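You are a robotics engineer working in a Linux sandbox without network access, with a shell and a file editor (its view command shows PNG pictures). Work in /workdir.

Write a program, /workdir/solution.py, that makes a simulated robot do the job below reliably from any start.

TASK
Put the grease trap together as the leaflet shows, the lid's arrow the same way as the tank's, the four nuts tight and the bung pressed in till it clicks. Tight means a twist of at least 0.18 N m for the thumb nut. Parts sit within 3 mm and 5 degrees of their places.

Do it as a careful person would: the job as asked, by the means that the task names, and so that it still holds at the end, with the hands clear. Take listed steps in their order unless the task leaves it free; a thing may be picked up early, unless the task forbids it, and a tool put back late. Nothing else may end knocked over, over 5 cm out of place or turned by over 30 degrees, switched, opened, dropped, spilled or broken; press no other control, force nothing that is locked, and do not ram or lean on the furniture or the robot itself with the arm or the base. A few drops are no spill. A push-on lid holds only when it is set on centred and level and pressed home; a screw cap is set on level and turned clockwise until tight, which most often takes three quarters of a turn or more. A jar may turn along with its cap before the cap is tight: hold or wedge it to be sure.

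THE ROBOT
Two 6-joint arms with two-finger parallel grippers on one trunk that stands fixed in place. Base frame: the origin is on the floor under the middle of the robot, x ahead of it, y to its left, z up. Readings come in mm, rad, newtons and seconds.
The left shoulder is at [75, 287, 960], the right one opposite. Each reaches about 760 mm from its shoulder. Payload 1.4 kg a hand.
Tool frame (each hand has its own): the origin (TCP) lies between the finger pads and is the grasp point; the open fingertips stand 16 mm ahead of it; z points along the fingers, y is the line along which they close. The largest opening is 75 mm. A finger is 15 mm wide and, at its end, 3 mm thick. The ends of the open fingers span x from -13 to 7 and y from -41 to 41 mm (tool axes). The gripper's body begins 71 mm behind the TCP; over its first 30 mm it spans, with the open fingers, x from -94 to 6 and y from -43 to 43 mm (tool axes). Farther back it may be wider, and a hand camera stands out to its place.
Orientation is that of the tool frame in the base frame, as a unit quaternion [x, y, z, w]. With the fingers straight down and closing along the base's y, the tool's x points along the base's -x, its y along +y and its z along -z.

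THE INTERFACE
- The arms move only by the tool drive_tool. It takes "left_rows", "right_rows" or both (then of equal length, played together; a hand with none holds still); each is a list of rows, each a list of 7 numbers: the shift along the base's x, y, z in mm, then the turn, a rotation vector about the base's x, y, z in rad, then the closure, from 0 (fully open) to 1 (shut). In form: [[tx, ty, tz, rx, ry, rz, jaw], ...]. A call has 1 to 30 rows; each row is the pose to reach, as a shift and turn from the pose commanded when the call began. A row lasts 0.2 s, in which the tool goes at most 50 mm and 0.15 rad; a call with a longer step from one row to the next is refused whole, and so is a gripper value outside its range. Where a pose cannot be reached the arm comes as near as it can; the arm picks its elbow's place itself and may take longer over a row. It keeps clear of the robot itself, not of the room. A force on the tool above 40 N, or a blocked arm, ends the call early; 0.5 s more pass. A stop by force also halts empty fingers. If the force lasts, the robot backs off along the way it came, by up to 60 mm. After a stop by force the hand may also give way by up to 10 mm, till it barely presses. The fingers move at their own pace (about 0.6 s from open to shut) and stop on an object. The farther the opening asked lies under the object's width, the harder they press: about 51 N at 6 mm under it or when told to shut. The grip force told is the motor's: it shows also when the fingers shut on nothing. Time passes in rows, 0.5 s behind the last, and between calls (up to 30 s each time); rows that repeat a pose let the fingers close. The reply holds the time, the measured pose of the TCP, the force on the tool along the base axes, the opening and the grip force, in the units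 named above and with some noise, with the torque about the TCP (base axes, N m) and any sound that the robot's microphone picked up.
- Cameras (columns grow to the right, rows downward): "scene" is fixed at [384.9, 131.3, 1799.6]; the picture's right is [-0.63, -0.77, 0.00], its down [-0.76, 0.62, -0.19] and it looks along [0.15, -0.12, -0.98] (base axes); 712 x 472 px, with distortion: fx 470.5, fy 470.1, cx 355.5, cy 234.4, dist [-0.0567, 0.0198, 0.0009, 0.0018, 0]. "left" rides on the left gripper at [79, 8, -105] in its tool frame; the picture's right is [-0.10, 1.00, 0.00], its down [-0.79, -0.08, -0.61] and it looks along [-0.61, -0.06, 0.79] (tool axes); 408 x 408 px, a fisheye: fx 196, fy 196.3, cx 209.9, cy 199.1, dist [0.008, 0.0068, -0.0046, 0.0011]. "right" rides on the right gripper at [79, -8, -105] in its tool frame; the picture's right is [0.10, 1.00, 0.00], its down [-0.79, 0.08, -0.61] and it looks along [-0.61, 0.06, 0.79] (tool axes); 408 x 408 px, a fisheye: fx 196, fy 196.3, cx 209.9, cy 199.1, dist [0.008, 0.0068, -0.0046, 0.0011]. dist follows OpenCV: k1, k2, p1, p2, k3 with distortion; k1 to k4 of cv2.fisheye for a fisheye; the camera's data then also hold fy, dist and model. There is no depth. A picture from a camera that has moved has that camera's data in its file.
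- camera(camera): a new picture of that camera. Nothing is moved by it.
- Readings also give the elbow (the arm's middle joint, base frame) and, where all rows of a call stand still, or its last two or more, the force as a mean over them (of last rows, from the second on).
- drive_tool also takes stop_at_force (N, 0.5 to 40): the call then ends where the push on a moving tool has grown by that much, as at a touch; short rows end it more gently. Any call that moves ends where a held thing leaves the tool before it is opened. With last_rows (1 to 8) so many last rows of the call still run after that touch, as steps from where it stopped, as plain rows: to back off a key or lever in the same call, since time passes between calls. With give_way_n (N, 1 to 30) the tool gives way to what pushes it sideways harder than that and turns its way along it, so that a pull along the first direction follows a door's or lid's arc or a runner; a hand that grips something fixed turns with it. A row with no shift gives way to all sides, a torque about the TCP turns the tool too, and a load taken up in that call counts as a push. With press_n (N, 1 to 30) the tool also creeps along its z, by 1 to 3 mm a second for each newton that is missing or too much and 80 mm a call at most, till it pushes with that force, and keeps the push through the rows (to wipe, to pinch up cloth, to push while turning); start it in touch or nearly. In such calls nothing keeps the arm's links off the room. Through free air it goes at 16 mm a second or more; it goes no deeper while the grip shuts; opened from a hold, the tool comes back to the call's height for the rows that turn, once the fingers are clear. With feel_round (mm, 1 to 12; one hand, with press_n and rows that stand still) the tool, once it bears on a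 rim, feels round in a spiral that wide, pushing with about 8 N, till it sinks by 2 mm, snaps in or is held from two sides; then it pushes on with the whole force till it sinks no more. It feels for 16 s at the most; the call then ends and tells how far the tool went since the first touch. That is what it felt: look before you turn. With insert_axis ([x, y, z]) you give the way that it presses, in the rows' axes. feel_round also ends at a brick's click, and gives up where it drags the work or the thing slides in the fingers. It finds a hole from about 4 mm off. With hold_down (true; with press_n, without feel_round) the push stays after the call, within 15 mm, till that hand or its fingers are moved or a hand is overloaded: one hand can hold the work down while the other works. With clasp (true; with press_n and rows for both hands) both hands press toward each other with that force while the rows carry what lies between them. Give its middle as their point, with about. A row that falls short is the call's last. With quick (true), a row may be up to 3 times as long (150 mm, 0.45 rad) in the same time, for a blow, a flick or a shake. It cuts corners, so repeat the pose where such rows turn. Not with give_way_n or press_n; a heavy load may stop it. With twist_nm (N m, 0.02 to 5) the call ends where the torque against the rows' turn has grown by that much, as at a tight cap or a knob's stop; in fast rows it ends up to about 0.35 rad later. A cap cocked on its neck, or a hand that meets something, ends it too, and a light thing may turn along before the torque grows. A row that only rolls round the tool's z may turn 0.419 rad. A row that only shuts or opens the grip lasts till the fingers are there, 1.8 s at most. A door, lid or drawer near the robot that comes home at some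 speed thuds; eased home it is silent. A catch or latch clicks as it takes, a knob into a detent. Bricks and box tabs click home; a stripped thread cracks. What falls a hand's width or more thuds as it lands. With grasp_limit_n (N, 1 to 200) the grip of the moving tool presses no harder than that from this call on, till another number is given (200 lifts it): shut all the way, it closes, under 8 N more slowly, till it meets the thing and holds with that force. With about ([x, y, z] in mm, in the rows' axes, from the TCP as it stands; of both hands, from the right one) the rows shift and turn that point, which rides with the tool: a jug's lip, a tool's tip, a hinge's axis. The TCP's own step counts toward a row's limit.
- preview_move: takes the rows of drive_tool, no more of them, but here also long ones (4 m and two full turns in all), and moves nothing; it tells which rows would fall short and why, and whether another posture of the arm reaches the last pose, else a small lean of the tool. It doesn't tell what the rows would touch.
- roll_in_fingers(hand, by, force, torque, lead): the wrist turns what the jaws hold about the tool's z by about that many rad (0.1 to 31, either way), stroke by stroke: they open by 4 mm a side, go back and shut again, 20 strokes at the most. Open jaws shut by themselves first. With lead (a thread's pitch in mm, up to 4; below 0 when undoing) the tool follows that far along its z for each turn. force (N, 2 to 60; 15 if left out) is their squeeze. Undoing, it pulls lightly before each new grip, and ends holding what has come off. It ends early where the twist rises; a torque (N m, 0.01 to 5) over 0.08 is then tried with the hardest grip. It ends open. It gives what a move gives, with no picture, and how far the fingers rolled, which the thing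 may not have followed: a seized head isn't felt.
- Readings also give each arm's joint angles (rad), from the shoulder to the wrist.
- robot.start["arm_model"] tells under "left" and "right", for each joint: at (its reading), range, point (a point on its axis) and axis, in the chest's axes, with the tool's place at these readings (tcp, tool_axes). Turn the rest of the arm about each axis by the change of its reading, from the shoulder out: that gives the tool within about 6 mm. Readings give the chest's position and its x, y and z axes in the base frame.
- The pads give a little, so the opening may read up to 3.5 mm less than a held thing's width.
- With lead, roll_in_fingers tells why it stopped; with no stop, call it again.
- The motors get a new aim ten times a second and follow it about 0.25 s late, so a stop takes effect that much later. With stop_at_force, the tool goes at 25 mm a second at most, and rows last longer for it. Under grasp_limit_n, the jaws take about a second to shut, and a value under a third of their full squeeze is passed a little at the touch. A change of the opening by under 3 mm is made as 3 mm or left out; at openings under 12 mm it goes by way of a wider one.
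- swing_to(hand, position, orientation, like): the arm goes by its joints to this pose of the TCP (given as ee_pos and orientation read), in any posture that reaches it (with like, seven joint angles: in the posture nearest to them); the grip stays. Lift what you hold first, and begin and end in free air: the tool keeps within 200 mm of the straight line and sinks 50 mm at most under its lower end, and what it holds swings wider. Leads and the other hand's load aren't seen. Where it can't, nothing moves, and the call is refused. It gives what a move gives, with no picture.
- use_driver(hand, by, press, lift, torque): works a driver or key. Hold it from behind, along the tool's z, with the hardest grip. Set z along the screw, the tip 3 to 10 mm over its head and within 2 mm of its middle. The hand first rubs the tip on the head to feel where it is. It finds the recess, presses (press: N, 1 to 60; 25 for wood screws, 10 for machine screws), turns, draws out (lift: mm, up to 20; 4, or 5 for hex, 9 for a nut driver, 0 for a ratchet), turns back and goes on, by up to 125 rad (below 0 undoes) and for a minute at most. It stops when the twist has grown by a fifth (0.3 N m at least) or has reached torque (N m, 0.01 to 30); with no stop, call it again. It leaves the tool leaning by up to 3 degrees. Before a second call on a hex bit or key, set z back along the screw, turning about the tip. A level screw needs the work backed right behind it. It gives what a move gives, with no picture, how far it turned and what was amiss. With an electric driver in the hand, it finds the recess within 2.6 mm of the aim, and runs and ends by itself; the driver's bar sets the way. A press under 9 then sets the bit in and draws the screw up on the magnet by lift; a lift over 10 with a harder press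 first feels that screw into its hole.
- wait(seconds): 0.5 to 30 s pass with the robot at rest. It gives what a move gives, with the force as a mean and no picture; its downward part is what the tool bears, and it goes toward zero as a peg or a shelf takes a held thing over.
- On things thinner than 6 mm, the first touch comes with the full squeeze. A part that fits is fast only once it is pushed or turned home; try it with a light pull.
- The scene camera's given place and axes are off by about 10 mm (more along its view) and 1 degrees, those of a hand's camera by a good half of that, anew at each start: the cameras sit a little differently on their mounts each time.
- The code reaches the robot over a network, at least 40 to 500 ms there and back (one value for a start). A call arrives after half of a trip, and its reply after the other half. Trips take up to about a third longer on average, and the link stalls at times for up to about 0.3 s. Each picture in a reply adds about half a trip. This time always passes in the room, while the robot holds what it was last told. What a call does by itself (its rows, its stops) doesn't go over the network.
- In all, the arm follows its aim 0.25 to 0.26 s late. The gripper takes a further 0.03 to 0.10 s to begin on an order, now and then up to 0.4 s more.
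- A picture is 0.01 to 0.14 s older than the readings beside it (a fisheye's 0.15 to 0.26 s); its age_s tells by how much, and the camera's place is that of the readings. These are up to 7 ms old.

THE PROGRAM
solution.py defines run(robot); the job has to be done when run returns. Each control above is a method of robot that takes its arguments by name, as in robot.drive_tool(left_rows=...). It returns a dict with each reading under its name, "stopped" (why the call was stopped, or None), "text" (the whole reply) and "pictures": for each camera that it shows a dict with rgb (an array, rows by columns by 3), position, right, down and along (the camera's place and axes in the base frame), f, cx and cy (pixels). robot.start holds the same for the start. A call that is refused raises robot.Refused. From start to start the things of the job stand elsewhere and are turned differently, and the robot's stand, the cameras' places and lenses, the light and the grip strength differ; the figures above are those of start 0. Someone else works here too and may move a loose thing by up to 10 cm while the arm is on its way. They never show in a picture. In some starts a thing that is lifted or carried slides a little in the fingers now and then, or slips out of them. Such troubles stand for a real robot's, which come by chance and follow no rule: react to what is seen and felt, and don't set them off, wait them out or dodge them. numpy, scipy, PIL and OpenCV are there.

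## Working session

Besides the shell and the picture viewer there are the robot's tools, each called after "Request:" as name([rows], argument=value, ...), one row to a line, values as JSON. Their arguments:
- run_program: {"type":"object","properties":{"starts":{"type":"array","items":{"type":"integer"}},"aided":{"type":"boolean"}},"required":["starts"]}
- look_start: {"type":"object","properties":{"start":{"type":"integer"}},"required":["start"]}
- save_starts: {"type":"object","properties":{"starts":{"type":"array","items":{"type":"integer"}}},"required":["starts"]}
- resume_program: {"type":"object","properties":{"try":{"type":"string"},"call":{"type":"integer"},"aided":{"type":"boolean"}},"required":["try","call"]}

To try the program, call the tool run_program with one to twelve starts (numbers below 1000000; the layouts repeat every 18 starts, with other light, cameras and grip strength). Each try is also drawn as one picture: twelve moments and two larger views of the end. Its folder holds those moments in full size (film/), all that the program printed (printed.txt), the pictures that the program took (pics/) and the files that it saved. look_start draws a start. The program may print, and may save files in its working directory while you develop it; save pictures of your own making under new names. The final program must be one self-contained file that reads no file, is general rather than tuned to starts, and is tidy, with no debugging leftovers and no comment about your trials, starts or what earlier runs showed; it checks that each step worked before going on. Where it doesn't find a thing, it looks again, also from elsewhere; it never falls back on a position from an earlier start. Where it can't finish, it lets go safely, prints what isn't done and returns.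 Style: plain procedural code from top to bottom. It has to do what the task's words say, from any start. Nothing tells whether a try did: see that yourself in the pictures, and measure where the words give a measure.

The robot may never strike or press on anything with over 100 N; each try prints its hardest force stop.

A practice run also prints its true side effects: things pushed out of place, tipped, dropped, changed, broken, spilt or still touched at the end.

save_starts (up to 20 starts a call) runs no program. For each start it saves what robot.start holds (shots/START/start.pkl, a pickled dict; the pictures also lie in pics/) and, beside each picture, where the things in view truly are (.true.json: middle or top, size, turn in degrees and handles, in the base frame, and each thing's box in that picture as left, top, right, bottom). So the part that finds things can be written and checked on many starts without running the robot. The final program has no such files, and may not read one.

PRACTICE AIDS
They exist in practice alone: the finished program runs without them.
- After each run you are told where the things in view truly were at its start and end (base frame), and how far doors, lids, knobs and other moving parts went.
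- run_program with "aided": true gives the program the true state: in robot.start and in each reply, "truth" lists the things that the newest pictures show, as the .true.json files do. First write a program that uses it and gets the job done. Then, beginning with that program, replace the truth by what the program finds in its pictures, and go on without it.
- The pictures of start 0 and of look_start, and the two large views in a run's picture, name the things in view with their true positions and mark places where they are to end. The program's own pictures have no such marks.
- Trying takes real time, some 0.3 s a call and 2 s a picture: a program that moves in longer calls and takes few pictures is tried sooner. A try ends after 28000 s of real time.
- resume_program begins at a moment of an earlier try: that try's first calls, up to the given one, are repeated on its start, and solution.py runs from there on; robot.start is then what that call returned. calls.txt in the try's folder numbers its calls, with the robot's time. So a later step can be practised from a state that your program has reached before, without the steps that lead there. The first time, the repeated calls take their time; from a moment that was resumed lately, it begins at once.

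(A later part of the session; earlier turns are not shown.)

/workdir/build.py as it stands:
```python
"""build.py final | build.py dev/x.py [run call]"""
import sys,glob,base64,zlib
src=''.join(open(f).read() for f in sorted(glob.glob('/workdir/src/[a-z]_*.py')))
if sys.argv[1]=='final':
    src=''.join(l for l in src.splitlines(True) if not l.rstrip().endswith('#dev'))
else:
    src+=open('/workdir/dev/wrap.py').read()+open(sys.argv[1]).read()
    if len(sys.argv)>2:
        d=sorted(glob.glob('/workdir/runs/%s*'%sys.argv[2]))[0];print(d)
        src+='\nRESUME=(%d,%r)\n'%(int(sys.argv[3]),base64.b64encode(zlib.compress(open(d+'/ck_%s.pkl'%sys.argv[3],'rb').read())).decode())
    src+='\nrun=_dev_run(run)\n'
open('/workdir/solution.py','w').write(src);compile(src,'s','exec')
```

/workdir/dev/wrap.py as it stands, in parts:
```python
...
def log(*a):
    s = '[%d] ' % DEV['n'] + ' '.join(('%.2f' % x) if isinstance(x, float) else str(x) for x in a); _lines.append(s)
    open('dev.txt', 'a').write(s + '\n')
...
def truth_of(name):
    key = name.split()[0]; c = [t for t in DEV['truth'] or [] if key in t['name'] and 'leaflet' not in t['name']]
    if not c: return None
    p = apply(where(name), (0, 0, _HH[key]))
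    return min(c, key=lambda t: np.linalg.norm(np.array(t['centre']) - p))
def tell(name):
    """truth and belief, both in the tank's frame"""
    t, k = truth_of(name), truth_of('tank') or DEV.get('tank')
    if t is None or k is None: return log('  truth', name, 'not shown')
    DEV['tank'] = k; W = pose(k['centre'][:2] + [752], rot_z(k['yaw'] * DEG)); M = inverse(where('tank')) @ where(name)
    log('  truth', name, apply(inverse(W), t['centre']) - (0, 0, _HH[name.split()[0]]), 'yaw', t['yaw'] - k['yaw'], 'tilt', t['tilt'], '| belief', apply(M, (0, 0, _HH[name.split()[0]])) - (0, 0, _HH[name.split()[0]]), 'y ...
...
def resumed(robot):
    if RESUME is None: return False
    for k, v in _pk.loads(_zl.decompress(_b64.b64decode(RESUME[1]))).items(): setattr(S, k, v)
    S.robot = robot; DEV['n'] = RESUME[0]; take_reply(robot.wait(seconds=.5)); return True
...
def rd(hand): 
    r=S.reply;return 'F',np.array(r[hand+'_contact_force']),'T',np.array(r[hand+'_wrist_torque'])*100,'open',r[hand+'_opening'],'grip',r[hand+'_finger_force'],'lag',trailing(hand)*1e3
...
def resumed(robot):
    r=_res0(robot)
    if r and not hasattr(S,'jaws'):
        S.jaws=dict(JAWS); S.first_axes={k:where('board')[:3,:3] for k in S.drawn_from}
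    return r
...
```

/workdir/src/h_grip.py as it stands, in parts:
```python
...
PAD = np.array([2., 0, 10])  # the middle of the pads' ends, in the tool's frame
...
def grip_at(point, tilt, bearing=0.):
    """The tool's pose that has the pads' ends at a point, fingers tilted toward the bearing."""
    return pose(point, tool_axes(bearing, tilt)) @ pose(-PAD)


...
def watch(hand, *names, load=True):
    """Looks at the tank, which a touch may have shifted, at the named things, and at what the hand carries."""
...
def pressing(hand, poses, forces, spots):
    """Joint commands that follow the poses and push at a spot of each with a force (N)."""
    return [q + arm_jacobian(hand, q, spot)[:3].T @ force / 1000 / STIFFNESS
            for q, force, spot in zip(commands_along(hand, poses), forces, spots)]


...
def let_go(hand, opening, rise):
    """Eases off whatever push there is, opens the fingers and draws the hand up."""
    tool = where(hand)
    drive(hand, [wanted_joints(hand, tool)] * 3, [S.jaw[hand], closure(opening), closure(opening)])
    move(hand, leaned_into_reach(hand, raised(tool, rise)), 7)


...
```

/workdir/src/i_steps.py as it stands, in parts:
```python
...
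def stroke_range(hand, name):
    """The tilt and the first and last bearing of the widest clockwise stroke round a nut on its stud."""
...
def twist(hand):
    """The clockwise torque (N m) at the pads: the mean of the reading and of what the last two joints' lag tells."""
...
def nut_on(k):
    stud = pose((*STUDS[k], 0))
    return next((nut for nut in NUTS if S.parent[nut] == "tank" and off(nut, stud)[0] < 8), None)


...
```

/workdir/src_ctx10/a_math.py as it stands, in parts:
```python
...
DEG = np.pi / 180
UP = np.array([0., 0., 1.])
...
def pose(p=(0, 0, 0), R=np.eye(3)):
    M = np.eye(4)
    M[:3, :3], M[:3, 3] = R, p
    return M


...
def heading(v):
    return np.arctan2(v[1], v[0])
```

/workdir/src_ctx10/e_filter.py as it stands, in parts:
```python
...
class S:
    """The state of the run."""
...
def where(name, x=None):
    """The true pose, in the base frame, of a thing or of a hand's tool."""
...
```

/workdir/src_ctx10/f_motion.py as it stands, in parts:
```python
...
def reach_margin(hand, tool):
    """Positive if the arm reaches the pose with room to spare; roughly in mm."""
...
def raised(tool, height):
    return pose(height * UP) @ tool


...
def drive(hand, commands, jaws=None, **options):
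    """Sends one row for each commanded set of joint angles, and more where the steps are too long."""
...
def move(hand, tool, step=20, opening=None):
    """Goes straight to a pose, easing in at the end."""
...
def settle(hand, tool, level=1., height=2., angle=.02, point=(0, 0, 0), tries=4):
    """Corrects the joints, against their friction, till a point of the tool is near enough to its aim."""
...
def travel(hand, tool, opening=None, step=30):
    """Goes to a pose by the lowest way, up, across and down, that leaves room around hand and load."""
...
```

```bash
cd /workdir && cat src/h_grip.py
```

```text
# ---------------------------------------------------------------- taking and leaving

ALL_ROUND, BOTH_WAYS = np.arange(0, 360, 15) * DEG, (0, np.pi)
PAD = np.array([2., 0, 10])  # the middle of the pads' ends, in the tool's frame
HARDEST = 200
# For each thing: the opening to take it, the openings that hold it, the opening to leave it, its height above the pads.
JAWS = {"strainer": (72, (48, 60), 63, 26), "pipe": (44, (23, 30), 35, 26), "lid": (34, (12, 18), 34, 30),
        "bung": (36, (13, 19), 30, 25), **{name: (26, (1.2, 4.6), 14, 36) for name in SLOT_X},
        **{nut: (42, (23.5, 30), 42, 25) for nut in NUTS}}
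JAWS_ON_HANDLE = (30, (8, 15), 24, 26)  # the strainer, taken by its handle


def grip_at(point, tilt, bearing=0.):
    """The tool's pose that has the pads' ends at a point, fingers tilted toward the bearing."""
    return pose(point, tool_axes(bearing, tilt)) @ pose(-PAD)


def grip_above(height, tilt, bearing=0.):
    """The grip on an upright round thing that keeps the fingertips just above a height."""
    return grip_at((0, 0, height + 4.8 * np.cos(tilt) + 5.4 * np.sin(tilt)), tilt, bearing)


def backed(tool, height):
    """The tool drawn up and back, in the upright plane between its fingers."""
    ahead = unit(np.cross(tool[:3, 1], UP))
    return pose(height * (UP - ahead * np.clip(ahead @ tool[:3, 2], -.5, .5))) @ tool


def hand_room(tool, opening, scene):
    """How near the hand comes to the things of a scene; the parts that its camera cannot watch need more room."""
    fingers = fingers_at(opening)
    unseen = distance(apply(tool, np.vstack([BODY_POINTS, fingers[fingers[:, 0] < -45]])), scene)
    return min(distance(apply(tool, fingers), scene), unseen - 3, unseen / 2.5)


def room_from_above(tool, opening, scene):
    return min(hand_room(M, opening, scene) for M in (tool, backed(tool, 15), backed(tool, 36), raised(tool, 30)))


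def ease(hand, tool, opening, scene, rise):
    """How well the hand gets to a pose from above; negative if it hardly does."""
    reach = min(reach_margin(hand, tool), reach_margin(hand, raised(tool, rise)) + 3)
    if reach < -10:
        return reach - 100
    room, q = room_from_above(tool, opening, scene), true_joints(hand, tool)[0]
    return (.35 * min(reach, 22) + 3 * min(reach - 6, 0) + 4 * min(room - 4, 0) + .15 * min(room, 20)
            - 2 * abs(q[4] - np.pi / 2) - abs(q[5])
            - 15 * sum(np.linalg.norm(between(tool, M) * (1, 1, 1, 60, 60, 60)) < 14 for M in S.blocked))


def opening_for(name):
    return S.jaws[name][2 if S.parent[name] == "tank" and name != "lid" else 0]


def stop_short(name, tool, scene):
    """How far above its place a thing must be left to slide on, for the hand to keep clear of the tank."""
    heights = range(0, 40, 2) if name in ("strainer", *SLOT_X) else [0]
    return next((h for h in heights if hand_room(raised(tool, h), S.jaws[name][2], scene) > 2), heights[-1])


def leaving_ease(hand, name, tool, scene, rise):
    short = stop_short(name, tool, scene) if reach_margin(hand, tool) > -10 else 0
    return ease(hand, raised(tool, short), S.jaws[name][2], scene, rise - short) - .5 * short


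def stand(name):
    """The pose of a thing if it stood quite upright."""
    return pose(where(name)[:3, 3], rot_z(heading(where(name)[:3, 0])))


def alike_turns(name):
    """The turns about its upright axis after which a thing is as before."""
    return [pose(R=rot_z(turn)) for turn in ((0,) if name == "lid" else ALL_ROUND if name in ROUND else BOTH_WAYS)]


def choose_grip(name, styles, goal, rise):
    """Picks the hand and the style of grip that suit both where the thing is and where it is to go.

    Gives the score, the hand, and the tool's pose on the thing for taking and for leaving.
    A plate may be taken with the little lean that its rack allows."""
    scene, start, end = obstacles(name), stand(name), where("tank") @ goal
    leans = (0, -2.5, 2.5) if name in SLOT_X and S.parent[name] == "board" else (0,)
    options = []
    for hand in HANDS:
        for style, cost in styles:
            grips = [turn @ style for turn in alike_turns(name)]
            leave, k = max((leaving_ease(hand, name, end @ grip, scene, rise), k) for k, grip in enumerate(grips))
            takes = [(pose(R=rot_y(lean * DEG)) @ grip, 1.5 * abs(lean)) for lean in leans for grip in grips]
            options += [(ease(hand, start @ grip, opening_for(name), scene, 20) - extra + leave - cost, hand, grip, grips[k])
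                        for grip, extra in takes]
    plan = max(options, key=lambda option: option[0])
    log("plan", name, float(plan[0]), plan[1], "lean %.1f" % (plan[2][2, 1] / DEG), apply(plan[2], PAD), np.arccos(-plan[3][2, 2]) / DEG, "take reach/room", round(reach_margin(plan[1], start @ plan[2])), round(hand_room(start @ plan[2], opening_for(name), scene), 1), "short", stop_short(name, end @ plan[3], scene), "leave reach/room", [round(reach_margin(plan[1], raised(end @ plan[3], h))) for h in (0, rise)], round(hand_room(end @ plan[3], S.jaws[name][2], scene), 1))  #dev
    return plan


def park(hand):
    bearing = .5 * SIDE[hand]
    travel(hand, pose(shoulder(hand) + rot_z(bearing) @ (250, 0, 60), tool_axes(bearing, 0)))


def use(hand):
    """Takes the other hand out of the way and lets this one get its bearings."""
    other = HANDS[hand == "left"]
    if S.working != hand and (S.working or np.linalg.norm((where(other)[:3, 3] - where("tank")[:3, 3])[:2]) < 520):
        park(other)
    S.working = hand
    if hand not in S.oriented:
        for k, spot in enumerate([(-40 * SIDE[hand], -130, 290), (40, -60, 240)]):
            spot = apply(where("tank"), spot)
            tool = pose(spot, tool_axes(heading(spot - shoulder(hand)) - .5 * k * SIDE[hand], 25 * DEG))
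            travel(hand, leaned_into_reach(hand, tool), FULL_OPENING)
            picture = snapshot(hand)
            see_kit(picture)
            for name in ("board", *BOARD_PLACE):
                see(picture, name, least=.62)
            see_fingers(picture)
            find(picture, "tank")
        S.oriented.append(hand)


def in_fingers(hand, name):
    return S.jaw[hand] > .99 and S.jaws[name][1][0] < S.opening[hand] < S.jaws[name][1][1]


def holds_well(hand, name):
    """Whether the carried thing still lies in the fingers so that it can be brought to its place."""
    goal, rise = S.errand
    shift = np.linalg.norm(between(S.grip, inverse(local_pose(name))) * (1, 1, 1, 57, 57, 57))
    planned, now = (leaving_ease(hand, name, tool, obstacles(name), rise)
                    for tool in (where("tank") @ goal @ S.grip, tool_for(name, goal)))
    log("  holds", float(shift), float(planned), float(now))  #dev
    return shift < 4 or shift < 13 and now > planned - 12


def see_load(picture):
    """Checks that the carried thing lies in the fingers as before, and notes it if it has slid down or swung."""
    hand, before, change = picture["camera"], S.cov.copy(), None
    name = held_by(hand)
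    still, pads = try_fit(picture, name)[0], inverse(local_pose(name)) @ pose(PAD)
    lever, shift = np.hypot(*pads[:2, 3]), .7 if name in SLOT_X else 2
    slide = (0, 0, min(7, SHAPES[name]["edges"][:, 2].max() / 5), 0, 0, 0)
    swing = (shift, .1, shift, .1 * DEG, (2.5 + lever / 15) * DEG, .1 * DEG)
    top = still["score"] if still else 0
    for sigma, frame, doubt in ((slide, np.eye(4), 3), (swing, pads, 10)):
        loosen(name, sigma, frame)
        fit, seen, H = try_fit(picture, name)
        log("  load", name, *["(%d %.2f %.1f %s)" % (f["count"], f["match"], f["score"], between(seen, f["pose"]) * (1, 1, 1, 57, 57, 57)) for f in (still, fit) if f])  #dev
        if fit and fit["match"] > .6 and fit["score"] - doubt > top:
            step = between(seen, fit["pose"])
            if step[2] < -1.5 or sigma is swing and np.linalg.norm(step * (1, 1, 1, 60, 60, 60)) > 2:
                top, change = fit["score"] - doubt, (S.cov.copy(), fit, seen, H)
    S.cov = change[0] if change else before
    if change:
        log("  SLID", between(change[2], change[1]["pose"]) * (1, 1, 1, 57, 57, 57))  #dev
        absorb(hand, name, *change[1:])
        if not holds_well(hand, name):
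            raise Trouble(f"the {name} has shifted in the fingers")


def watch(hand, *names, load=True):
    """Looks at the tank, which a touch may have shifted, at the named things, and at what the hand carries."""
    loosen("tank", (.4, .4, 0, 0, 0, .1 * DEG))
    found = look(hand, "tank", *names)
    name = held_by(hand)
    if name and not in_fingers(hand, name):
        raise Trouble(f"the {name} has left the fingers")
    if name and load:
        see_load(S.picture)
    tell(name) if name else 0  #dev
    return found


def check_arrow(picture):
    """The lid's outline fits both ways round; its label tells which way the arrow points."""
    turned = pose(R=rot_z(np.pi))
    fits = [try_fit(picture, "lid", label)[0] for label in (LID_LABEL, placed(turned, LID_LABEL))]
    if all(fits) and fits[1]["match"] > fits[0]["match"] + .5:
        put("lid", S.parent["lid"], where("lid") @ turned)
        raise Trouble("the lid lies the other way round")


def confirm(hand, name):
    """Makes sure that a thing is where it is thought to be, before the hand closes in on it."""
    for camera in (hand, "scene"):
        picture = snapshot(camera)
        see_kit(picture)
        if name != "tank":
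            see(picture, "tank", least=GOOD_MATCH)
        before = where(name)
        if name == "tank" and S.parent["lid"] == "tank" and see(picture, "lid", least=GOOD_MATCH):
            see(picture, "tank")
            return
        found = find(picture, name)
        if found is False:
            seek(hand, name)
            raise Trouble(f"the {name} was not where it was thought to be")
        if np.linalg.norm(between(before, where(name)) * (1, 1, 1, 0, 0, 60 * (name not in ROUND))) > 20:
            raise Trouble(f"the {name} has moved")
        if name == "lid":
            check_arrow(picture)
        if found:
            return


def close_in(hand, name, grip, opening, hover):
    """Brings the open fingers round a thing, to a tool pose given in its frame."""
    use(hand)
    loosen(name, (1, 1, 0, 0, 2 * DEG * (name in SLOT_X), .5 * DEG))
    travel(hand, leaned_into_reach(hand, raised(backed(stand(name) @ grip, hover), 30)), opening)
    confirm(hand, name)
    move(hand, backed(stand(name) @ grip, hover), 10)
    confirm(hand, name)
    settle(hand, backed(stand(name) @ grip, hover), 1.5, 4)
    tell(name) if name != "tank" else 0  #dev
    move(hand, stand(name) @ grip, 8)
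    get_round(hand, name, grip)


def get_round(hand, name, grip):
    """Corrects by sight the pose of the open fingers round a thing."""
    for _ in range(3):
        look(hand, "board", *sorted({"tank", name}, key=lambda other: other == name))
        log("closing in", between(stand(name) @ grip, where(hand)) * (1, 1, 1, 57, 57, 57), *rd(hand))  #dev
        if (np.array(miss(hand, stand(name) @ grip, PAD)) < (1.2, 1.8, .018)).all():
            break
        settle(hand, stand(name) @ grip, 1, 1.5, .015, PAD)
    log("closed in", between(stand(name) @ grip, where(hand)) * (1, 1, 1, 57, 57, 57))  #dev
    if max(miss(hand, stand(name) @ grip, PAD)) > 6:
        S.blocked.append(stand(name) @ grip)
        raise Trouble(f"the fingers do not get round the {name}")


def lift_out(hand, name):
    """Lifts the thing just gripped straight up, pulling a little harder while it sticks."""
    start, foot = where(hand), where(name)[2, 3]
    for pull in (0, 1.5, 3, 5):
        poses = line(where(hand), raised(start, 26), 5)
        drive(hand, pressing(hand, poses, [pull * UP] * len(poses), [where(name)[:3, 3]] * len(poses)))
        log("lifted", float(pull), where(name)[2, 3] - foot, between(raised(start, 26), where(hand)) * (1, 1, 1, 57, 57, 57), *rd(hand))  #dev
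        if where(name)[2, 3] > foot + 20:
            return True
    return False


def grasp(hand, name, grip, leave):
    """Shuts the fingers on a thing, notes how it lies between them and lifts it a little."""
    lies, support, place = inverse(where(hand)) @ stand(name) @ grip, S.parent[name], where(name)
    set_jaws(hand, 0, HARDEST)
    log("shut", *rd(hand))  #dev
    if not in_fingers(hand, name):
        raise Trouble(f"the {name} is not in the fingers")
    lies = pose(lies[:3, 3] * (1, 0, 1), rot_y(turn_vector(lies[:3, :3])[1]))
    put(name, hand, where(hand) @ lies @ inverse(leave), np.zeros(6))
    loosen(name, (.7, .3, .7, .5 * DEG, .7 * DEG, .5 * DEG), leave @ pose(PAD))
    S.grip = leave
    if not lift_out(hand, name) or not in_fingers(hand, name):
        put(name, support, place)
        raise Trouble(f"the {name} does not come up")


def grip_anew(hand, name):
    """Stands a plate that has shifted in the fingers on an end of the tank's flange, and grips it afresh."""
    ends = [pose((x, 0, FLANGE_TOP)) for x in (-114, 114)]
    place = max(ends, key=lambda end: reach_margin(hand, where("tank") @ end @ S.grip))
    carry(hand, name, raised(place, 30))
    line_up(hand, name, raised(place, 14), 1.5, .02)
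    guide(hand, name, [place])
    poses = line(where(hand), where("tank") @ place @ S.grip, 4)
    drive(hand, pressing(hand, poses, [-3 * UP] * len(poses), [where(name)[:3, 3]] * len(poses)))
    watch(hand, load=False)
    x, y, _ = apply(inverse(where("tank")), apply(where(name), (0, 0, 20)))
    put(name, "tank", where("tank") @ pose((x, y, FLANGE_TOP)), (1, 5, .3, .2 * DEG, 1.5 * DEG, 1 * DEG))
    drive(hand, [wanted_joints(hand, where(hand))] * 4, [1, 1, closure(12), closure(12)])
    tell(name)  #dev
    try:
        get_round(hand, name, S.grip)
    finally:
        grasp(hand, name, S.grip, S.grip)


def set_back(hand, name):
    """Sets the carried thing down on the board."""
    scene = obstacles(name)
    places = [inverse(where("tank")) @ where("board") @ SPARE_PLACE[name] @ turn for turn in alike_turns(name)]
    place = max(places, key=lambda place: ease(hand, tool_for(name, place), S.jaws[name][0], scene, 25))
    travel(hand, leaned_into_reach(hand, tool_for(name, raised(place, 28))))
    look(hand, "board", "tank")
    for height in (8, -3):
        move(hand, leaned_into_reach(hand, tool_for(name, raised(place, height))), 5)
    put(name, "board", on_ground(where(name)[:3, 3], heading(where(name)[:3, 0])), (3, 3, .3, .005, .005, .03))
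    let_go(hand, S.jaws[name][0], 40)


def rake_out(name):
    """Sweeps a small thing out from under the tank's flange with the shut fingers, leaned away from the wall."""
    spot = apply(inverse(where("tank")), where(name)[:3, 3])
    inward = pose(R=where("tank")[:3, :3] @ rot_z(heading(np.clip(spot[:2], -WALL, WALL) - spot[:2])))
    scene, options = obstacles(name), []
    for hand, side, turn, tilt, lean, depth in product(HANDS, (1, -1), (60, 75, 90, 105), (-5, 10, 25, 40),
                                                       (25, 30, 35, 40), (10, 13, 17, 22)):
        axes = rot_z(side * turn * DEG) @ rot_x(-side * lean * DEG) @ tool_axes(0, tilt * DEG)
        flank = rot_z((turn - 90) * DEG)[:, 0]
        behind = np.array([depth, 3 + 22 * flank[1], 15])
        points = [(depth - 35, -28, 50), (depth, -28, 15), behind, behind - (depth + 30) * flank]
        path = [inward @ pose(np.multiply(p, (1, side, 1)), axes) @ pose(-PAD) for p in points]
        poses = [pose(where(name)[:3, 3]) @ M for M in path]
        reach = min(reach_margin(hand, M) for M in poses)
        if reach > -4:
            room = min(hand_room(M, 0, scene) for M in poses)
            options.append((min(reach, 20) / 4 + 6 * min(room - 3.5, 0) + depth - .2 * lean, hand, path))
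            options[-1] += ((side, turn, tilt, lean, depth, round(reach), round(room, 1)),)  #dev
    if not options:
        raise Trouble(f"no hand gets behind the {name}")
    log("rake", spot, *[(round(o[0], 1), o[1], o[3]) for o in sorted(options, key=lambda option: -option[0])[:2]])  #dev
    options = [o[:3] for o in options]  #dev
    _, hand, path = max(options, key=lambda option: option[0])
    use(hand)
    travel(hand, pose(where(name)[:3, 3]) @ path[0], 0)
    confirm(hand, name)
    move(hand, pose(where(name)[:3, 3]) @ path[1], 7)
    for _ in range(2):
        look(hand, "board", "tank", name)
        settle(hand, pose(where(name)[:3, 3]) @ path[1], 1, 1.5, .02, PAD)
    poses = [pose(where(name)[:3, 3]) @ M for M in path]
    tell(name)  #dev
    drive(hand, commands_along(hand, way_through(poses[1:], 5)))
    put(name, "board", on_ground(apply(where(hand), PAD) + 21 * unit((poses[3] - poses[2])[:3, 3]), 0), (4, 4, .3, .005, .005, .03))
    move(hand, leaned_into_reach(hand, raised(where(hand), 35)), 7)
    find(snapshot(hand), name)
    tell(name)  #dev


def take(name, styles, goal, rise):
    """Picks a thing up and tells with which hand.  One that is held already gets a new grip if it needs one."""
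    hand, S.errand = S.parent[name], (goal, rise)
    if hand in HANDS:
        if S.setbacks % 2 and holds_well(hand, name):
            return hand
        if name in SLOT_X:
            grip_anew(hand, name)
            return hand
        set_back(hand, name)
    score, hand, grip, leave = choose_grip(name, styles, goal, rise)
    if hand not in S.oriented:
        use(hand)
        score, hand, grip, leave = choose_grip(name, styles, goal, rise)
    if name in ("bung", *NUTS) and S.parent[name] == "board":
        if room_from_above(stand(name) @ grip, opening_for(name), obstacles("trunk", "board", "bung", *NUTS)) < 2:
            rake_out(name)
            raise Trouble(f"the {name} stood too near the tank")
    if score < -100:
        raise Trouble(f"no hand reaches both the {name} and its place")
    close_in(hand, name, grip, opening_for(name), S.jaws[name][3])
    checkpoint("round " + name)  #dev
    support = S.parent[name]
    grasp(hand, name, grip, leave)
    if support == "board":
        move(hand, leaned_into_reach(hand, backed(where(hand), 12)), 7)
        look(hand, "board", name)
        see_load(S.picture)
    tell(name)  #dev
    checkpoint("took " + name)  #dev
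    return hand


def tool_for(name, place):
    """The tool's pose that has the carried thing at a place in the tank's frame."""
    return where("tank") @ place @ inverse(local_pose(name))


def off(name, place):
    """How far a thing is from a place in the tank's frame: level, in height, and in tilt."""
    gap = between(where("tank") @ place, where(name))
    return np.hypot(gap[0], gap[1]), gap[2], np.hypot(gap[3], gap[4])


def carry(hand, name, place):
    """Carries the thing to a place in the tank's frame and makes sure that the tank is still there."""
    travel(hand, leaned_into_reach(hand, tool_for(name, place)))
    confirm(hand, "tank")


def line_up(hand, name, place, level, angle, *names, load=True):
    """Lowers the carried thing to a place and corrects it by sight."""
    watch(hand, *names, load=load)
    guide(hand, name, [place], 7)
    for _ in range(4):
        watch(hand, *names, load=load)
        aim, point = tool_for(name, place), local_pose(name)[:3, 3]
        if (np.array(miss(hand, aim, point)) <= (1.2 * level, 3.5, 1.2 * angle)).all():
            break
        settle(hand, aim, level, 3, angle, point)


def guide(hand, name, places, step=5, spot=(0, 0, 0), push=(0, 0, 0)):
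    """Leads the carried thing through places, with a push (N) at a spot of it; places and push in the tank's frame."""
    poses = way_through([where(hand)] + [tool_for(name, place) for place in places], step) or [where(hand)]
    spots = [apply(tool @ local_pose(name), spot) for tool in poses]
    drive(hand, pressing(hand, poses, [where("tank")[:3, :3] @ push] * len(poses), spots))


def pressing(hand, poses, forces, spots):
    """Joint commands that follow the poses and push at a spot of each with a force (N)."""
    return [q + arm_jacobian(hand, q, spot)[:3].T @ force / 1000 / STIFFNESS
            for q, force, spot in zip(commands_along(hand, poses), forces, spots)]


def jiggle(hand, name, place, spot, force, size, turn=0., rows=28, push=(0, 0, 0)):
    """Presses a spot of the carried thing down and rubs it to and fro about its place, to find a hole or a slot."""
    tool, at = tool_for(name, place), apply(where("tank") @ place, spot)
    t = np.arange(1, rows + 1)
    fade = np.minimum(1, (rows - t) / 3)
    angle = heading(where("tank")[:3, 0]) + (RANDOM.uniform(0, 7) + .27 * t) * (name not in SLOT_X)
    shifts = np.c_[np.cos(angle), np.sin(angle), 0 * t] * (size * fade * np.sin(t * np.pi / 4))[:, None]
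    poses = [pose(at + shift, rot_z(yaw)) @ pose(-at) @ tool for shift, yaw in zip(shifts, turn * fade * np.sin(.6 * t))]
    ways = unit(np.diff(shifts, axis=0, prepend=0))
    drive(hand, pressing(hand, poses, force * (.3 * ways - UP) + where("tank")[:3, :3] @ push, at + shifts))


def let_go(hand, opening, rise):
    """Eases off whatever push there is, opens the fingers and draws the hand up."""
    tool = where(hand)
    drive(hand, [wanted_joints(hand, tool)] * 3, [S.jaw[hand], closure(opening), closure(opening)])
    move(hand, leaned_into_reach(hand, raised(tool, rise)), 7)


def leave_thing(hand, name, rise=35):
    """Lets go of the thing in or on the tank."""
    put(name, "tank", where(name), (.8, .8, 1.2, .7 * DEG, .7 * DEG, .7 * DEG))
    let_go(hand, S.jaws[name][2], rise)


def seated(hand, name, goal, level=2.5, height=4.5):
    """Looks whether a thing that was let go sits in its place."""
    found = watch(hand, *(["lid"] if S.parent["lid"] == "tank" and name != "lid" else []), name)[name]
    tell(name)  #dev
    log("left", found, np.array(off(name, goal)) * (1, 1, 57))  #dev
    return found is not False and (np.array(off(name, goal)) < (level, height, 4 * DEG)).all()


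def check_seat(hand, name, goal, **tolerance):
    if not seated(hand, name, goal, **tolerance):
        raise Trouble(f"the {name} does not sit in its place")


def check_inside(hand, name, goal, sigma, **tolerance):
    """Looks into the tank from one side of a thing and, if that leaves doubt, from the other."""
    for shift in (-30, 100):
        put(name, "tank", where("tank") @ goal, sigma)
        spot = apply(where("tank"), (goal[0, 3] + shift * SIDE[hand], -30, 200))
        travel(hand, leaned_into_reach(hand, pose(spot, tool_axes(heading(spot - shoulder(hand)), 20 * DEG))))
        if seated(hand, name, goal, **tolerance):
            return
    raise Trouble(f"the {name} does not sit in its place")


def recover():
    """Brings the working hand into a safe state after a step went wrong."""
    hand = S.working
    name = held_by(hand)
    if name and not in_fingers(hand, name):
        last = where(name)
        put(name, "board", on_ground(last[:3, 3], heading(last[:3, 0])))
        let_go(hand, max(S.jaws[name][2], 20), 50)
        seek(hand, name)
    elif name:
        move(hand, leaned_into_reach(hand, raised(where(hand), 20)), 7)
    elif hand:
        let_go(hand, S.opening[hand] + 12 * (S.jaw[hand] > .99), 50)
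```

```bash
cd /workdir && ls runs | tail -30; grep -n "cmd\|!!" runs/023_start11/dev.txt | cut -c1-200 | tail -30
```

```text
032_start11
033_start1
033_start14
034_start1
034_start6
035_start1
035_start6
036_start0
036_start14
037_start0
037_start14
038_start14
038_start6
039_start112
039_start113
039_start116
039_start119
039_start122
039_start125
040_start113
041_start116
042_start108
042_start109
042_start110
042_start111
042_start114
042_start117
043_start110
044_start110
045_start110
```

```bash
cd /workdir && cat s57.py; for r in 043 044 045; do grep RETEST runs/${r}*/dev.txt | cut -c1-300; done; ls runs/042_start110 | head -30; cat runs/045*/printed.txt | head -30
```

```text
import sys,glob,re
for d in sorted(sum((glob.glob('/workdir/runs/%s*'%a) for a in sys.argv[1:]),[])):
    L=[re.sub(' +',' ',l) for l in open(d+'/dev.txt')];cur=None;out=[]
    for l in L:
        m=re.search(r'truth (nut \d) \[(.*?)\] yaw (\S+)',l)
        if m: nm,z,yaw=m.group(1),float(m.group(2).split()[2]),float(m.group(3))
        if '] stroke' in l: cur=dict(rows=[],y=None,tot=0,cmd=0,pend=None,tilt=l.split()[2]);out.append(cur)
        t=re.search(r'turned (\S+) (\w+) (\S+) (\S+) (\S+)',l)
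        if t and cur is not None: cur['new']=(float(t.group(1)),t.group(2),float(t.group(3)),float(t.group(4)))
        if m and cur is not None and cur.get('new'):
            # truth here is from the picture before this stroke
            if cur['y'] is not None:
                want=(cur['pend'][0]-cur['cmd'])*360;dy=(cur['y']-yaw-want+180+40)%360-180-40+want
                cur['tot']+=dy;cur['cmd']=cur['pend'][0];cur['rows'].append((cur['tot'],dy,want,*cur['pend'][1:]))
            cur['y']=yaw;cur['pend']=cur.pop('new');cur['nm']=nm
    for c in out:
        if c['rows']: print(d[14:],c['nm'],'tilt',c['tilt'][:2],*['%d(%d/%d):%.2f'%(r[0],r[1],r[2],r[4]) for r in c['rows'][-5:]],'last %.2f'%c['pend'][2])
[745] RETEST nut 3 0:-0.01/-65 4:0.32/-65 8:0.34/-66 12:0.32/-66 16:0.17/-66 20:0.27/-66 24:0.41/-66 28:0.49/-66 32:0.45/-67 36:0.41/-67 40:0.34/-67 44:0.27/-68 48:0.24/-68 52:0.20/-68 56:0.22/-69 60:0.51/-69
[784] RETEST nut 3 0:-0.11/-69 4:0.31/-69 8:0.34/-69 12:0.37/-70 16:0.30/-70 20:0.28/-70 24:0.31/-70 28:0.46/-70 32:0.55/-70 36:0.51/-71 40:0.47/-71 44:0.43/-71 48:0.26/-72 52:0.27/-72 56:0.28/-72 60:0.42/-72
[823] RETEST nut 2 0:-0.09/-62 4:0.40/-62 8:0.36/-62 12:0.28/-63 16:0.22/-63 20:0.16/-63 24:0.36/-63 28:0.50/-63 32:0.55/-64 36:0.47/-64 40:0.43/-65 44:0.36/-65 48:0.22/-65 52:0.23/-65 56:0.34/-65 60:0.46/-66
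[726] RETEST nut 4 0:-0.10/-14 3:0.13/-14 6:0.18/-14 9:0.35/-14 12:0.46/-14 16:0.51/-15 20:0.46/-15
[767] RETEST nut 3 0:-0.12/-65 3:0.12/-67 6:0.18/-70 9:0.18/-72 12:0.16/-75 16:0.31/-77 20:0.25/-80 24:0.26/-82 28:0.27/-82 32:0.23/-82 36:0.25/-83 40:0.20/-84 45:0.37/-88 50:0.49/-88 55:0.37/-93 60:0.42/-97
[806] RETEST nut 3 0:-0.06/-97 3:0.23/-98 6:0.27/-100 9:0.29/-103 12:0.30/-105 16:0.30/-107 20:0.29/-110 24:0.29/-112 28:0.31/-116 32:0.27/-116 36:0.24/-116 40:0.24/-116 45:0.41/-116 50:0.40/-119 55:0.45/-124 60:0.46/-128
[835] RETEST nut 4 0:-0.10/-15 4:0.16/-17 8:0.12/-17 12:0.21/-19 16:0.20/-23 20:0.22/-26 24:0.38/-27 28:0.56/-27 32:0.54/-28 36:0.47/-28 40:0.41/-28
calls.txt
ck_0.pkl
ck_108.pkl
ck_116.pkl
ck_120.pkl
ck_142.pkl
ck_15.pkl
ck_151.pkl
ck_155.pkl
ck_189.pkl
ck_199.pkl
ck_20.pkl
ck_203.pkl
ck_227.pkl
ck_236.pkl
ck_240.pkl
ck_250.pkl
ck_348.pkl
ck_359.pkl
ck_363.pkl
ck_373.pkl
ck_41.pkl
ck_448.pkl
ck_461.pkl
ck_465.pkl
ck_475.pkl
ck_51.pkl
ck_55.pkl
ck_567.pkl
ck_577.pkl
```

```bash
cd /workdir && python3 s57.py 042 | cut -c1-220; grep -n "== " runs/042_start110/dev.txt | tail -22; ls runs/015_start1 runs/023_start11 | head -40
```

```text
042_start108 nut 4 tilt 45 2033(54/54):0.14 2087(53/57):0.08 2142(55/54):-0.04 2195(53/54):0.27 2203(8/28):0.48 last 0.43
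042_start108 nut 3 tilt 40 1984(75/75):0.06 2059(75/75):0.04 2134(75/75):0.06 2196(62/75):0.35 2205(9/28):0.51 last 0.48
042_start108 nut 2 tilt 10 1966(75/75):0.01 2040(74/75):-0.02 2113(73/75):0.02 2184(70/75):0.29 2199(15/28):0.36 last 0.55
042_start108 nut 1 tilt 15 1989(75/75):0.03 2064(75/75):0.04 2139(75/72):-0.01 2199(60/75):0.35 2202(3/32):0.57 last 0.53
042_start109 nut 4 tilt 10 1953(138/136):0.02 2094(141/140):-0.03 2168(74/75):0.08 2208(40/75):0.39 2209(1/28):0.36 last 0.33
042_start109 nut 3 tilt 40 2222(45/75):0.27 2222(0/28):0.13 2223(1/28):0.16 2223(0/32):0.13 2223(0/28):0.12 last 0.15
042_start109 nut 2 tilt 10 1972(75/75):0.02 2046(74/75):0.03 2122(76/75):-0.01 2185(63/75):0.27 2197(12/28):0.46 last 0.45
042_start109 nut 1 tilt 10 1970(76/75):0.01 2044(74/75):-0.01 2119(75/75):0.04 2188(69/75):0.34 2198(10/28):0.50 last 0.44
042_start110 nut 4 tilt 10 1981(74/75):0.04 2057(75/75):-0.00 2131(74/75):0.02 2197(66/75):0.40 2207(10/28):0.30 last 0.33
042_start110 nut 3 tilt 40 2075(116/115):-0.07 2179(104/115):0.08 2185(6/115):0.08 2212(27/75):0.18 2213(1/28):0.46 last 0.52
042_start110 nut 2 tilt 10 1957(139/136):0.01 2097(140/140):0.01 2171(74/75):0.11 2210(39/75):0.24 2210(0/28):0.56 last 0.51
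042_start110 nut 1 tilt 10 1973(74/75):0.02 2048(74/75):0.02 2122(74/75):-0.00 2193(71/75):0.40 2213(20/28):0.58 last 0.52
042_start111 nut 4 tilt 10 1964(141/136):-0.02 2039(74/75):0.01 2115(76/75):0.01 2186(71/75):0.30 2199(13/28):0.22 last 0.68
042_start111 nut 3 tilt 40 1952(114/115):0.02 2066(114/115):0.02 2178(112/115):0.13 2205(27/75):0.37 2206(1/28):0.20 last 0.27
042_start111 nut 2 tilt 10 1968(76/75):0.02 2043(74/75):0.01 2118(75/75):0.04 2187(69/75):0.27 2197(10/28):0.19 last 0.35
042_start111 nut 1 tilt 10 1977(75/75):0.02 2052(74/75):0.04 2125(73/75):0.02 2192(67/75):0.32 2200(8/28):0.24 last 0.41
042_start114 nut 4 tilt 40 2023(68/71):0.06 2093(70/68):0.07 2163(70/72):0.06 2217(54/68):0.56 2218(1/32):0.53 last 0.36
042_start114 nut 3 tilt 40 2029(70/71):0.03 2100(71/68):0.04 2169(69/72):0.12 2212(43/68):0.58 2213(1/32):0.36 last 0.29
042_start114 nut 2 tilt 10 1980(74/75):0.01 2055(75/75):-0.01 2130(75/75):-0.03 2201(70/75):0.54 2213(12/28):0.55 last 0.56
042_start114 nut 1 tilt 25 1986(74/75):0.02 2061(75/75):0.04 2136(75/72):0.02 2208(72/75):0.38 2228(20/32):0.66 last 0.45
042_start117 nut 4 tilt 40 1971(91/90):-0.04 2045(74/75):0.11 2119(74/75):0.07 2193(74/75):0.25 2204(11/28):0.48 last 0.49
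042_start117 nut 3 tilt 40 2022(59/61):0.03 2082(60/57):0.01 2142(59/61):0.07 2198(55/61):0.48 2201(3/28):0.49 last 0.23
042_start117 nut 1 tilt 10 1975(74/75):0.02 2050(75/75):0.00 2126(76/75):-0.01 2185(59/75):0.31 2197(12/28):0.47 last 0.31
042_start117 nut 2 tilt 15 1972(73/75):-0.01 2047(75/75):0.03 2121(74/75):0.02 2195(74/75):0.38 2211(16/28):0.61 last 0.55
451:[236] == round nut 4 t=388 real=272
460:[240] == took nut 4 t=393 real=275
486:[250] == nut placed 0 t=412 real=288
596:[348] == done far left nut t=598 real=389
597:[348] == done sliding the tank's left end back t=598 real=389
624:[359] == round nut 3 t=618 real=402
633:[363] == took nut 3 t=623 real=405
659:[373] == nut placed 1 t=641 real=417
779:[448] == done far right nut t=804 real=511
780:[448] == done sliding the tank's right end back t=804 real=511
805:[461] == round nut 2 t=825 real=523
814:[465] == took nut 2 t=830 real=526
840:[475] == nut placed 2 t=848 real=537
940:[567] == done near right nut t=1021 real=626
962:[577] == round nut 1 t=1037 real=635
971:[581] == took nut 1 t=1042 real=638
1008:[596] == nut placed 3 t=1069 real=656
1118:[667] == done near left nut t=1227 real=746
1141:[678] == round bung t=1243 real=754
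1150:[682] == took bung t=1248 real=757
1196:[705] == done bung t=1274 real=779
1197:[706] == done clearing the hands t=1278 real=780
runs/015_start1:
calls.txt
ck_107.pkl
ck_116.pkl
ck_126.pkl
ck_46.pkl
ck_58.pkl
ck_68.pkl
ck_77.pkl
ck_87.pkl
ck_97.pkl
dev.txt
film
film.png
log.pkl
pics
printed.txt
solution.py

runs/023_start11:
calls.txt
ck_282.pkl
dev.txt
film
film.png
log.pkl
pics
printed.txt
solution.py
```

```bash
cd /workdir && cat runs/015_start1/dev.txt | cut -c1-170 | tail -70; cat dev/n5.py
```

```text
[43] back [1.8 2.3 0. ]
[43]   truth nut 4 [108.1 -73.8 125. ] yaw -71.00 tilt 0 | belief [108. -74. 125.] yaw 0.0 tilt 0.0
[46] shut F [-3.6  0.   0.1] T [-10.  -8.   3.] open 27.20 grip 13.70 lag [ 4.7 10.5 -1.9  2.3  4.1 -0.1]
[46] == s0 t=60 real=33
[49]   see left tank True 271 0.86 [ 0.6 -0.1 -0.6 -0.  -0.1 -0. ]
[49]   truth nut 4 [108.1 -73.8 124. ] yaw 96.00 tilt 0 | belief [108. -74. 125.] yaw -0.0 tilt 0.0
[49] turned F [-1.8  1.   2.1] T [-4.  2.  7.] open 27.20 grip 13.50 lag [ 5.1 -0.8 13.3  3.6  2.7 -4.8] [1.1 0.1 0. ]
[54]   see left tank True 157 0.70 [-1.4  0.8  0.8  0.2  0.4 -0. ]
[54]   see left left True 91 0.81 [-0.  -0.   0.   0.  -0.  -0.1]
[54] back [1.3 2.2 0. ]
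[54]   truth nut 4 [108.1 -73.8 124. ] yaw 96.00 tilt 0 | belief [108. -74. 125.] yaw -0.0 tilt 0.0
[58] shut F [-1.7  0.3  0.1] T [-4. 10.  1.] open 27.00 grip 13.30 lag [ 3.7  6.9 -5.4 -9.5  5.1  5.4]
[58] == s1 t=83 real=50
[61]   see left tank True 270 0.86 [ 1.6  0.1 -0.2  0.  -0.2 -0.1]
[61]   truth nut 4 [108.1 -73.8 124. ] yaw -101.00 tilt 0 | belief [108. -74. 125.] yaw -0.0 tilt 0.0
[61] turned F [ 3.9 -0.3  3.1] T [-8.  1.  5.] open 26.70 grip 12.90 lag [  0.9  -6.7  19.2   2.8  -0.1 -12. ] [2.3 1.5 0. ]
[66]   see left tank True 162 0.74 [-0.3  0.7  0.5  0.2  0.2 -0. ]
[66] back [0.9 2.  0. ]
[66]   truth nut 4 [108.1 -73.8 124. ] yaw -101.00 tilt 0 | belief [108. -74. 125.] yaw 0.0 tilt 0.0
[68] shut F [0.3 0.  0.3] T [-3. -5.  2.] open 27.20 grip 13.90 lag [ -3.1 -17.7  -4.4 -12.9   5.7  -2.8]
[68] == s2 t=104 real=66
[71]   see left tank True 273 0.87 [ 0.9  0.2 -0.4  0.  -0.1 -0.1]
[71]   truth nut 4 [108.1 -73.8 123. ] yaw 67.00 tilt 0 | belief [108. -74. 125.] yaw 0.0 tilt 0.0
[71] turned F [ 3.7 -0.8  2.4] T [-5. -7. 10.] open 27.20 grip 13.60 lag [ 2.4 -6.  24.7 -7.5 -4.1 -7.7] [1.2 0.7 0. ]
[76]   see left tank True 159 0.72 [-0.5  0.9  0.7  0.2  0.2 -0. ]
[76] back [0.7 1.9 0. ]
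[76]   truth nut 4 [108.1 -73.8 123. ] yaw 67.00 tilt 0 | belief [108. -74. 125.] yaw 0.0 tilt 0.0
[77] shut F [ 2.6 -1.  -0.7] T [ 0.  7. -3.] open 27.20 grip 14.20 lag [ -4.7 -13.1   2.1   2.1  -3.1   0.9]
[77] == s3 t=125 real=80
[80]   see left tank True 272 0.87 [ 0.7  0.2 -0.1  0.1 -0.1 -0.1]
[80]   truth nut 4 [108.1 -73.8 123. ] yaw -129.00 tilt 0 | belief [108. -74. 125.] yaw -0.0 tilt 0.0
[80] turned F [ 4.8 -1.8  3.4] T [-2.  9.  8.] open 27.00 grip 13.30 lag [ 3.3 -4.   8.2 12.1 -6.5 -6.2] [0.8 2.6 0. ]
[85]   see left tank True 158 0.68 [ 0.2  0.2  0.3  0.1  0.  -0. ]
[85] back [1.4 2.9 0. ]
[85]   truth nut 4 [108.1 -73.8 123. ] yaw -129.00 tilt 0 | belief [108. -74. 125.] yaw -0.0 tilt 0.0
[87] shut F [ 2.  -0.7  0.4] T [-4. -2.  0.] open 27.20 grip 13.20 lag [ -6.4 -17.2 -11.2   6.8   4.   -5.3]
[87] == s4 t=146 real=96
[90]   see left tank True 271 0.87 [ 0.6  0.2 -0.2  0.  -0.1 -0. ]
[90]   truth nut 4 [108.1 -73.8 122. ] yaw 39.00 tilt 0 | belief [108. -74. 125.] yaw 0.0 tilt 0.0
[90] turned F [ 6.1 -0.4  3.1] T [-3.  9.  8.] open 27.00 grip 12.50 lag [ 3.1 -3.  17.7 -0.  -7.1 -7. ] [0.8 0.3 0. ]
[95]   see left tank True 157 0.72 [ 0.4  0.4  0.3  0.1  0.  -0.1]
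[95] back [1.  2.5 0. ]
[95]   truth nut 4 [108.1 -73.8 122. ] yaw 39.00 tilt 0 | belief [108. -74. 125.] yaw -0.0 tilt 0.0
[97] shut F [ 0.8 -0.7  0.2] T [ 2. -3.  3.] open 27.00 grip 13.40 lag [ -4.5 -15.2  -5.2  -0.6  -4.3  -6.8]
[97] == s5 t=168 real=111
[100]   see left tank True 274 0.87 [ 0.7  0.5 -0.2  0.1 -0.1 -0. ]
[100]   truth nut 4 [108.1 -73.8 122. ] yaw 204.00 tilt 0 | belief [108. -74. 125.] yaw 0.0 tilt 0.0
[100] turned F [ 5.5 -0.6  3.5] T [0. 1. 6.] open 27.00 grip 13.40 lag [  3.3  -2.8  23.   -6.1  -8.4 -10.1] [0.8 1.7 0. ]
[105]   see left tank True 156 0.74 [ 0.2  0.9  0.4  0.2  0.  -0.1]
[105] back [0.8 2.2 0. ]
[105]   truth nut 4 [108.1 -73.8 122. ] yaw 204.00 tilt 0 | belief [108. -74. 125.] yaw 0.0 tilt 0.0
[107] shut F [ 1.8 -0.8 -0.9] T [-1.  1.  1.] open 26.90 grip 13.60 lag [ -5.1 -16.3  -6.    0.2   5.1  -5.8]
[107] == s6 t=190 real=125
[110]   see left tank True 274 0.87 [ 0.1 -0.1 -0.2  0.  -0.1  0.1]
[110]   truth nut 4 [108.1 -73.8 121. ] yaw 14.00 tilt 0 | belief [108. -74. 125.] yaw -0.0 tilt 0.0
[110] turned F [ 6.8 -2.5  3.7] T [ 7. 29.  4.] open 26.70 grip 12.30 lag [  5.   -4.   21.6  -4.2  -3.6 -12.6] [1.  0.6 0. ]
[115]   see left tank True 156 0.70 [-0.3  0.3  0.4  0.1  0.1  0. ]
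[115] back [0.8 1.9 0. ]
[115]   truth nut 4 [108.1 -73.8 121. ] yaw 14.00 tilt 0 | belief [108. -74. 125.] yaw 0.0 tilt 0.0
[116] shut F [ 2.2 -0.6  0.4] T [6. 1. 0.] open 27.40 grip 9.30 lag [ -4.  -13.5   3.   -0.2  -4.6  -1.1]
[116] == s7 t=210 real=140
[119]   see left tank True 273 0.87 [ 0.2  0.2  0.1  0.1 -0.   0. ]
[119]   truth nut 4 [108.1 -73.8 121. ] yaw 180.00 tilt 0 | belief [108. -74. 125.] yaw 0.0 tilt 0.0
[119] turned F [ 6.9 -2.1  1.7] T [ 5. 12. 11.] open 27.60 grip 9.70 lag [  3.8  -7.7  14.7   5.7 -10.5  -9.1] [0.9 2.5 0. ]
[124]   see left tank True 152 0.70 [-0.2  0.1  0.2  0.   0.1 -0. ]
[124] back [1.3 2.6 0. ]
[124]   truth nut 4 [108.1 -73.8 121. ] yaw 180.00 tilt 0 | belief [108. -74. 125.] yaw -0.0 tilt 0.0
[126] shut F [ 2.3 -0.2  0.7] T [0. 7. 1.] open 26.50 grip 13.90 lag [ -4.6 -13.5  -3.1 -16.    2.2   4.8]
[126] == s8 t=232 real=156
[126] end real=156
def send(hand, steps, **options):
    start, rows = S.aim[hand], []
    for q, jaw in steps:
        S.aim[hand], S.jaw[hand] = arm_chain(hand, q)[0], jaw
        rows.append([float(v) for v in (*(S.aim[hand][:3, 3] - start[:3, 3]), *turn_vector(S.aim[hand][:3, :3] @ start[:3, :3].T), jaw)])
    take_reply(S.robot.drive_tool(**{hand + "_rows": rows}, **options))
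def twist(hand,name):
    J=arm_jacobian(hand,S.q[hand],where(name)[:3,3]+12*UP)
    w=np.linalg.solve(J.T,trailing(hand)*STIFFNESS);return w[:3]*1000,w[3:]*100
def run(robot):
    resumed(robot); hand='left'; name='nut 1'
    use(hand)
    b0=heading(where(name)[:3,3]-shoulder(hand))
    G=lambda b,t=25: pose(where(name)[:3,3])@grip_at((0,0,11.5),t*DEG,b0+b)
    log([round(reach_margin(hand,G(b*DEG))) for b in range(-80,81,20)])
    lim=65*DEG
    travel(hand,raised(G(lim),25),40);look(hand,'tank','lid',name);move(hand,G(lim),8);look(hand,'tank','lid',name);settle(hand,G(lim),1.5,2,.03)
    for i in range(17):
        t0=S.reply['time_s']
        B=np.linspace(lim,-lim,9)[1:]
        fw=pressing(hand,[G(b) for b in B],[-2*UP]*8,[where(name)[:3,3]]*8)
        q0=arm_joints(hand,S.aim[hand])[0]
        send(hand,[(q0,1)]+[(q,1) for q in fw],quick=True,grasp_limit_n=9)
        log('turned',np.array(miss(hand,G(-lim))),*rd(hand)[4:],*twist(hand,name))
        q0=wanted_joints(hand,G(-lim))
        bw=commands_along(hand,[G(b) for b in np.linspace(-lim,lim,8)[1:]])
        send(hand,[(q0,closure(40))]+[(q,closure(40)) for q in bw],quick=True)
        loosen(name,(0,0,.5,0,0,0))
        look(hand,'tank','lid',name);log('back',np.array(miss(hand,G(lim))),'t',S.reply['time_s']-t0);tell(name)
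    checkpoint('spun')
```

```bash
cd /workdir && cat > dev/retight.py <<'EOF'
def retest(k,angles,grip=40,tilt0=None,start=0,down=2):
    name=nut_on(k); hand=S.working; log('== retight',k,name)
    tilt, first, last = stroke_range(hand, name)
    if tilt0 is not None: tilt=tilt0*DEG
    first-=start*DEG
    tool_at=lambda b: pose(where(name)[:3, 3]) @ grip_at((0, 0, 11.5), tilt, b)
    log('reach',[round(reach_margin(hand,tool_at(first-a*DEG))) for a in (angles[0],angles[-1])])
    travel(hand, raised(tool_at(first), 22), 40); watch(hand, "lid", name); move(hand, tool_at(first), 8)
    watch(hand, "lid", name); settle(hand, tool_at(first), 1, 1, .03, PAD, 3); watch(hand,'lid',name); tell(name); out=[]
    for a in angles:
        drive(hand, pressing(hand,[tool_at(first-a*DEG)]*2,[-down*UP]*2,[where(name)[:3,3]]*2),[1,1],grasp_limit_n=grip)
        t=twist(hand); S.robot.camera(camera=hand); h=(first-heading(-where(hand)[:3,0])+np.pi)%(2*np.pi)-np.pi
        log(a,truth_of(name)['yaw'],truth_of('lid')['yaw'],truth_of('tank')['yaw'],*rd(hand)); out.append('%d(%d):%.2f,%.2f/%d'%(a,h/DEG,t,S.reply[hand+'_wrist_torque'][2],truth_of(name)['yaw']))
    log('RETEST',name,grip,*out)
    let_go(hand,40,30)
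def run(robot):
    resumed(robot); S.setbacks=0
    retest(3,range(0,-91,-5),200,start=110)
    retest(3,range(0,121,5),200,start=20)
    retest(3,range(0,61,5),200,start=35)
    retest(3,range(0,-91,-5),200,start=110)
EOF
python3 build.py dev/retight.py 042_start110 706
```

```text
/workdir/runs/042_start110
```

Request:
resume_program(try="042_start110", call=706, aided=true)

```text
start 110: the program ran to its end; ended at 1447 s after 192 calls; force stops 0; side effects: none; picture: runs/046_start110/film.png
truly, at the start (base frame, mm): grease trap tank middle [470.0, 382.0, 818.0], turned -41.0 degrees; perforated screen middle [703.0, 208.0, 797.0], turned -41.0 degrees; arched baffle middle [628.0, 275.0, 798.0], turned -41.0 degrees; low weir middle [666.0, 241.0, 788.0], turned -41.0 degrees; crumb strainer middle [554.0, 152.0, 798.0], turned 49.0 degrees; outlet pipe middle [637.0, 79.0, 792.0], turned -41.0 degrees; trap lid middle [246.0, 524.0, 768.0], turned 49.0 degrees; thumb nut middle [279.0, 354.0, 761.0], turned -41.0 degrees; thumb nut middle [324.0, 315.0, 761.0], turned -41.0 degrees; thumb nut middle [369.0, 275.0, 761.0], turned -41.0 degrees; thumb nut middle [414.0, 235.0, 761.0], turned -41.0 degrees; inspection bung middle [459.0, 196.0, 765.0], turned -41.0 degrees; white parts board middle [442.0, 351.0, 754.0], turned -41.0 degrees; grease trap leaflet middle [545.0, 650.0, 873.0], turned -48.0 degrees
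truly, at the end (base frame, mm): grease trap tank middle [470.0, 382.0, 818.0], turned -42.0 degrees; trap lid middle [469.0, 382.0, 881.0], turned -41.0 degrees; thumb nut middle [340.0, 398.0, 880.0], turned 20.0 degrees; thumb nut middle [501.0, 255.0, 880.0], turned -62.0 degrees; thumb nut middle [599.0, 366.0, 880.0], turned -65.0 degrees; thumb nut middle [438.0, 509.0, 880.0], turned -13.0 degrees; inspection bung middle [529.0, 330.0, 877.0], turned -12.0 degrees; white parts board middle [442.0, 350.0, 754.0], turned -41.0 degrees; grease trap leaflet middle [545.0, 650.0, 873.0], turned -48.0 degrees; tart middle [200.0, 741.0, 754.0], turned -168.0 degrees; tart middle [260.0, 801.0, 754.0], turned -54.0 degrees
```

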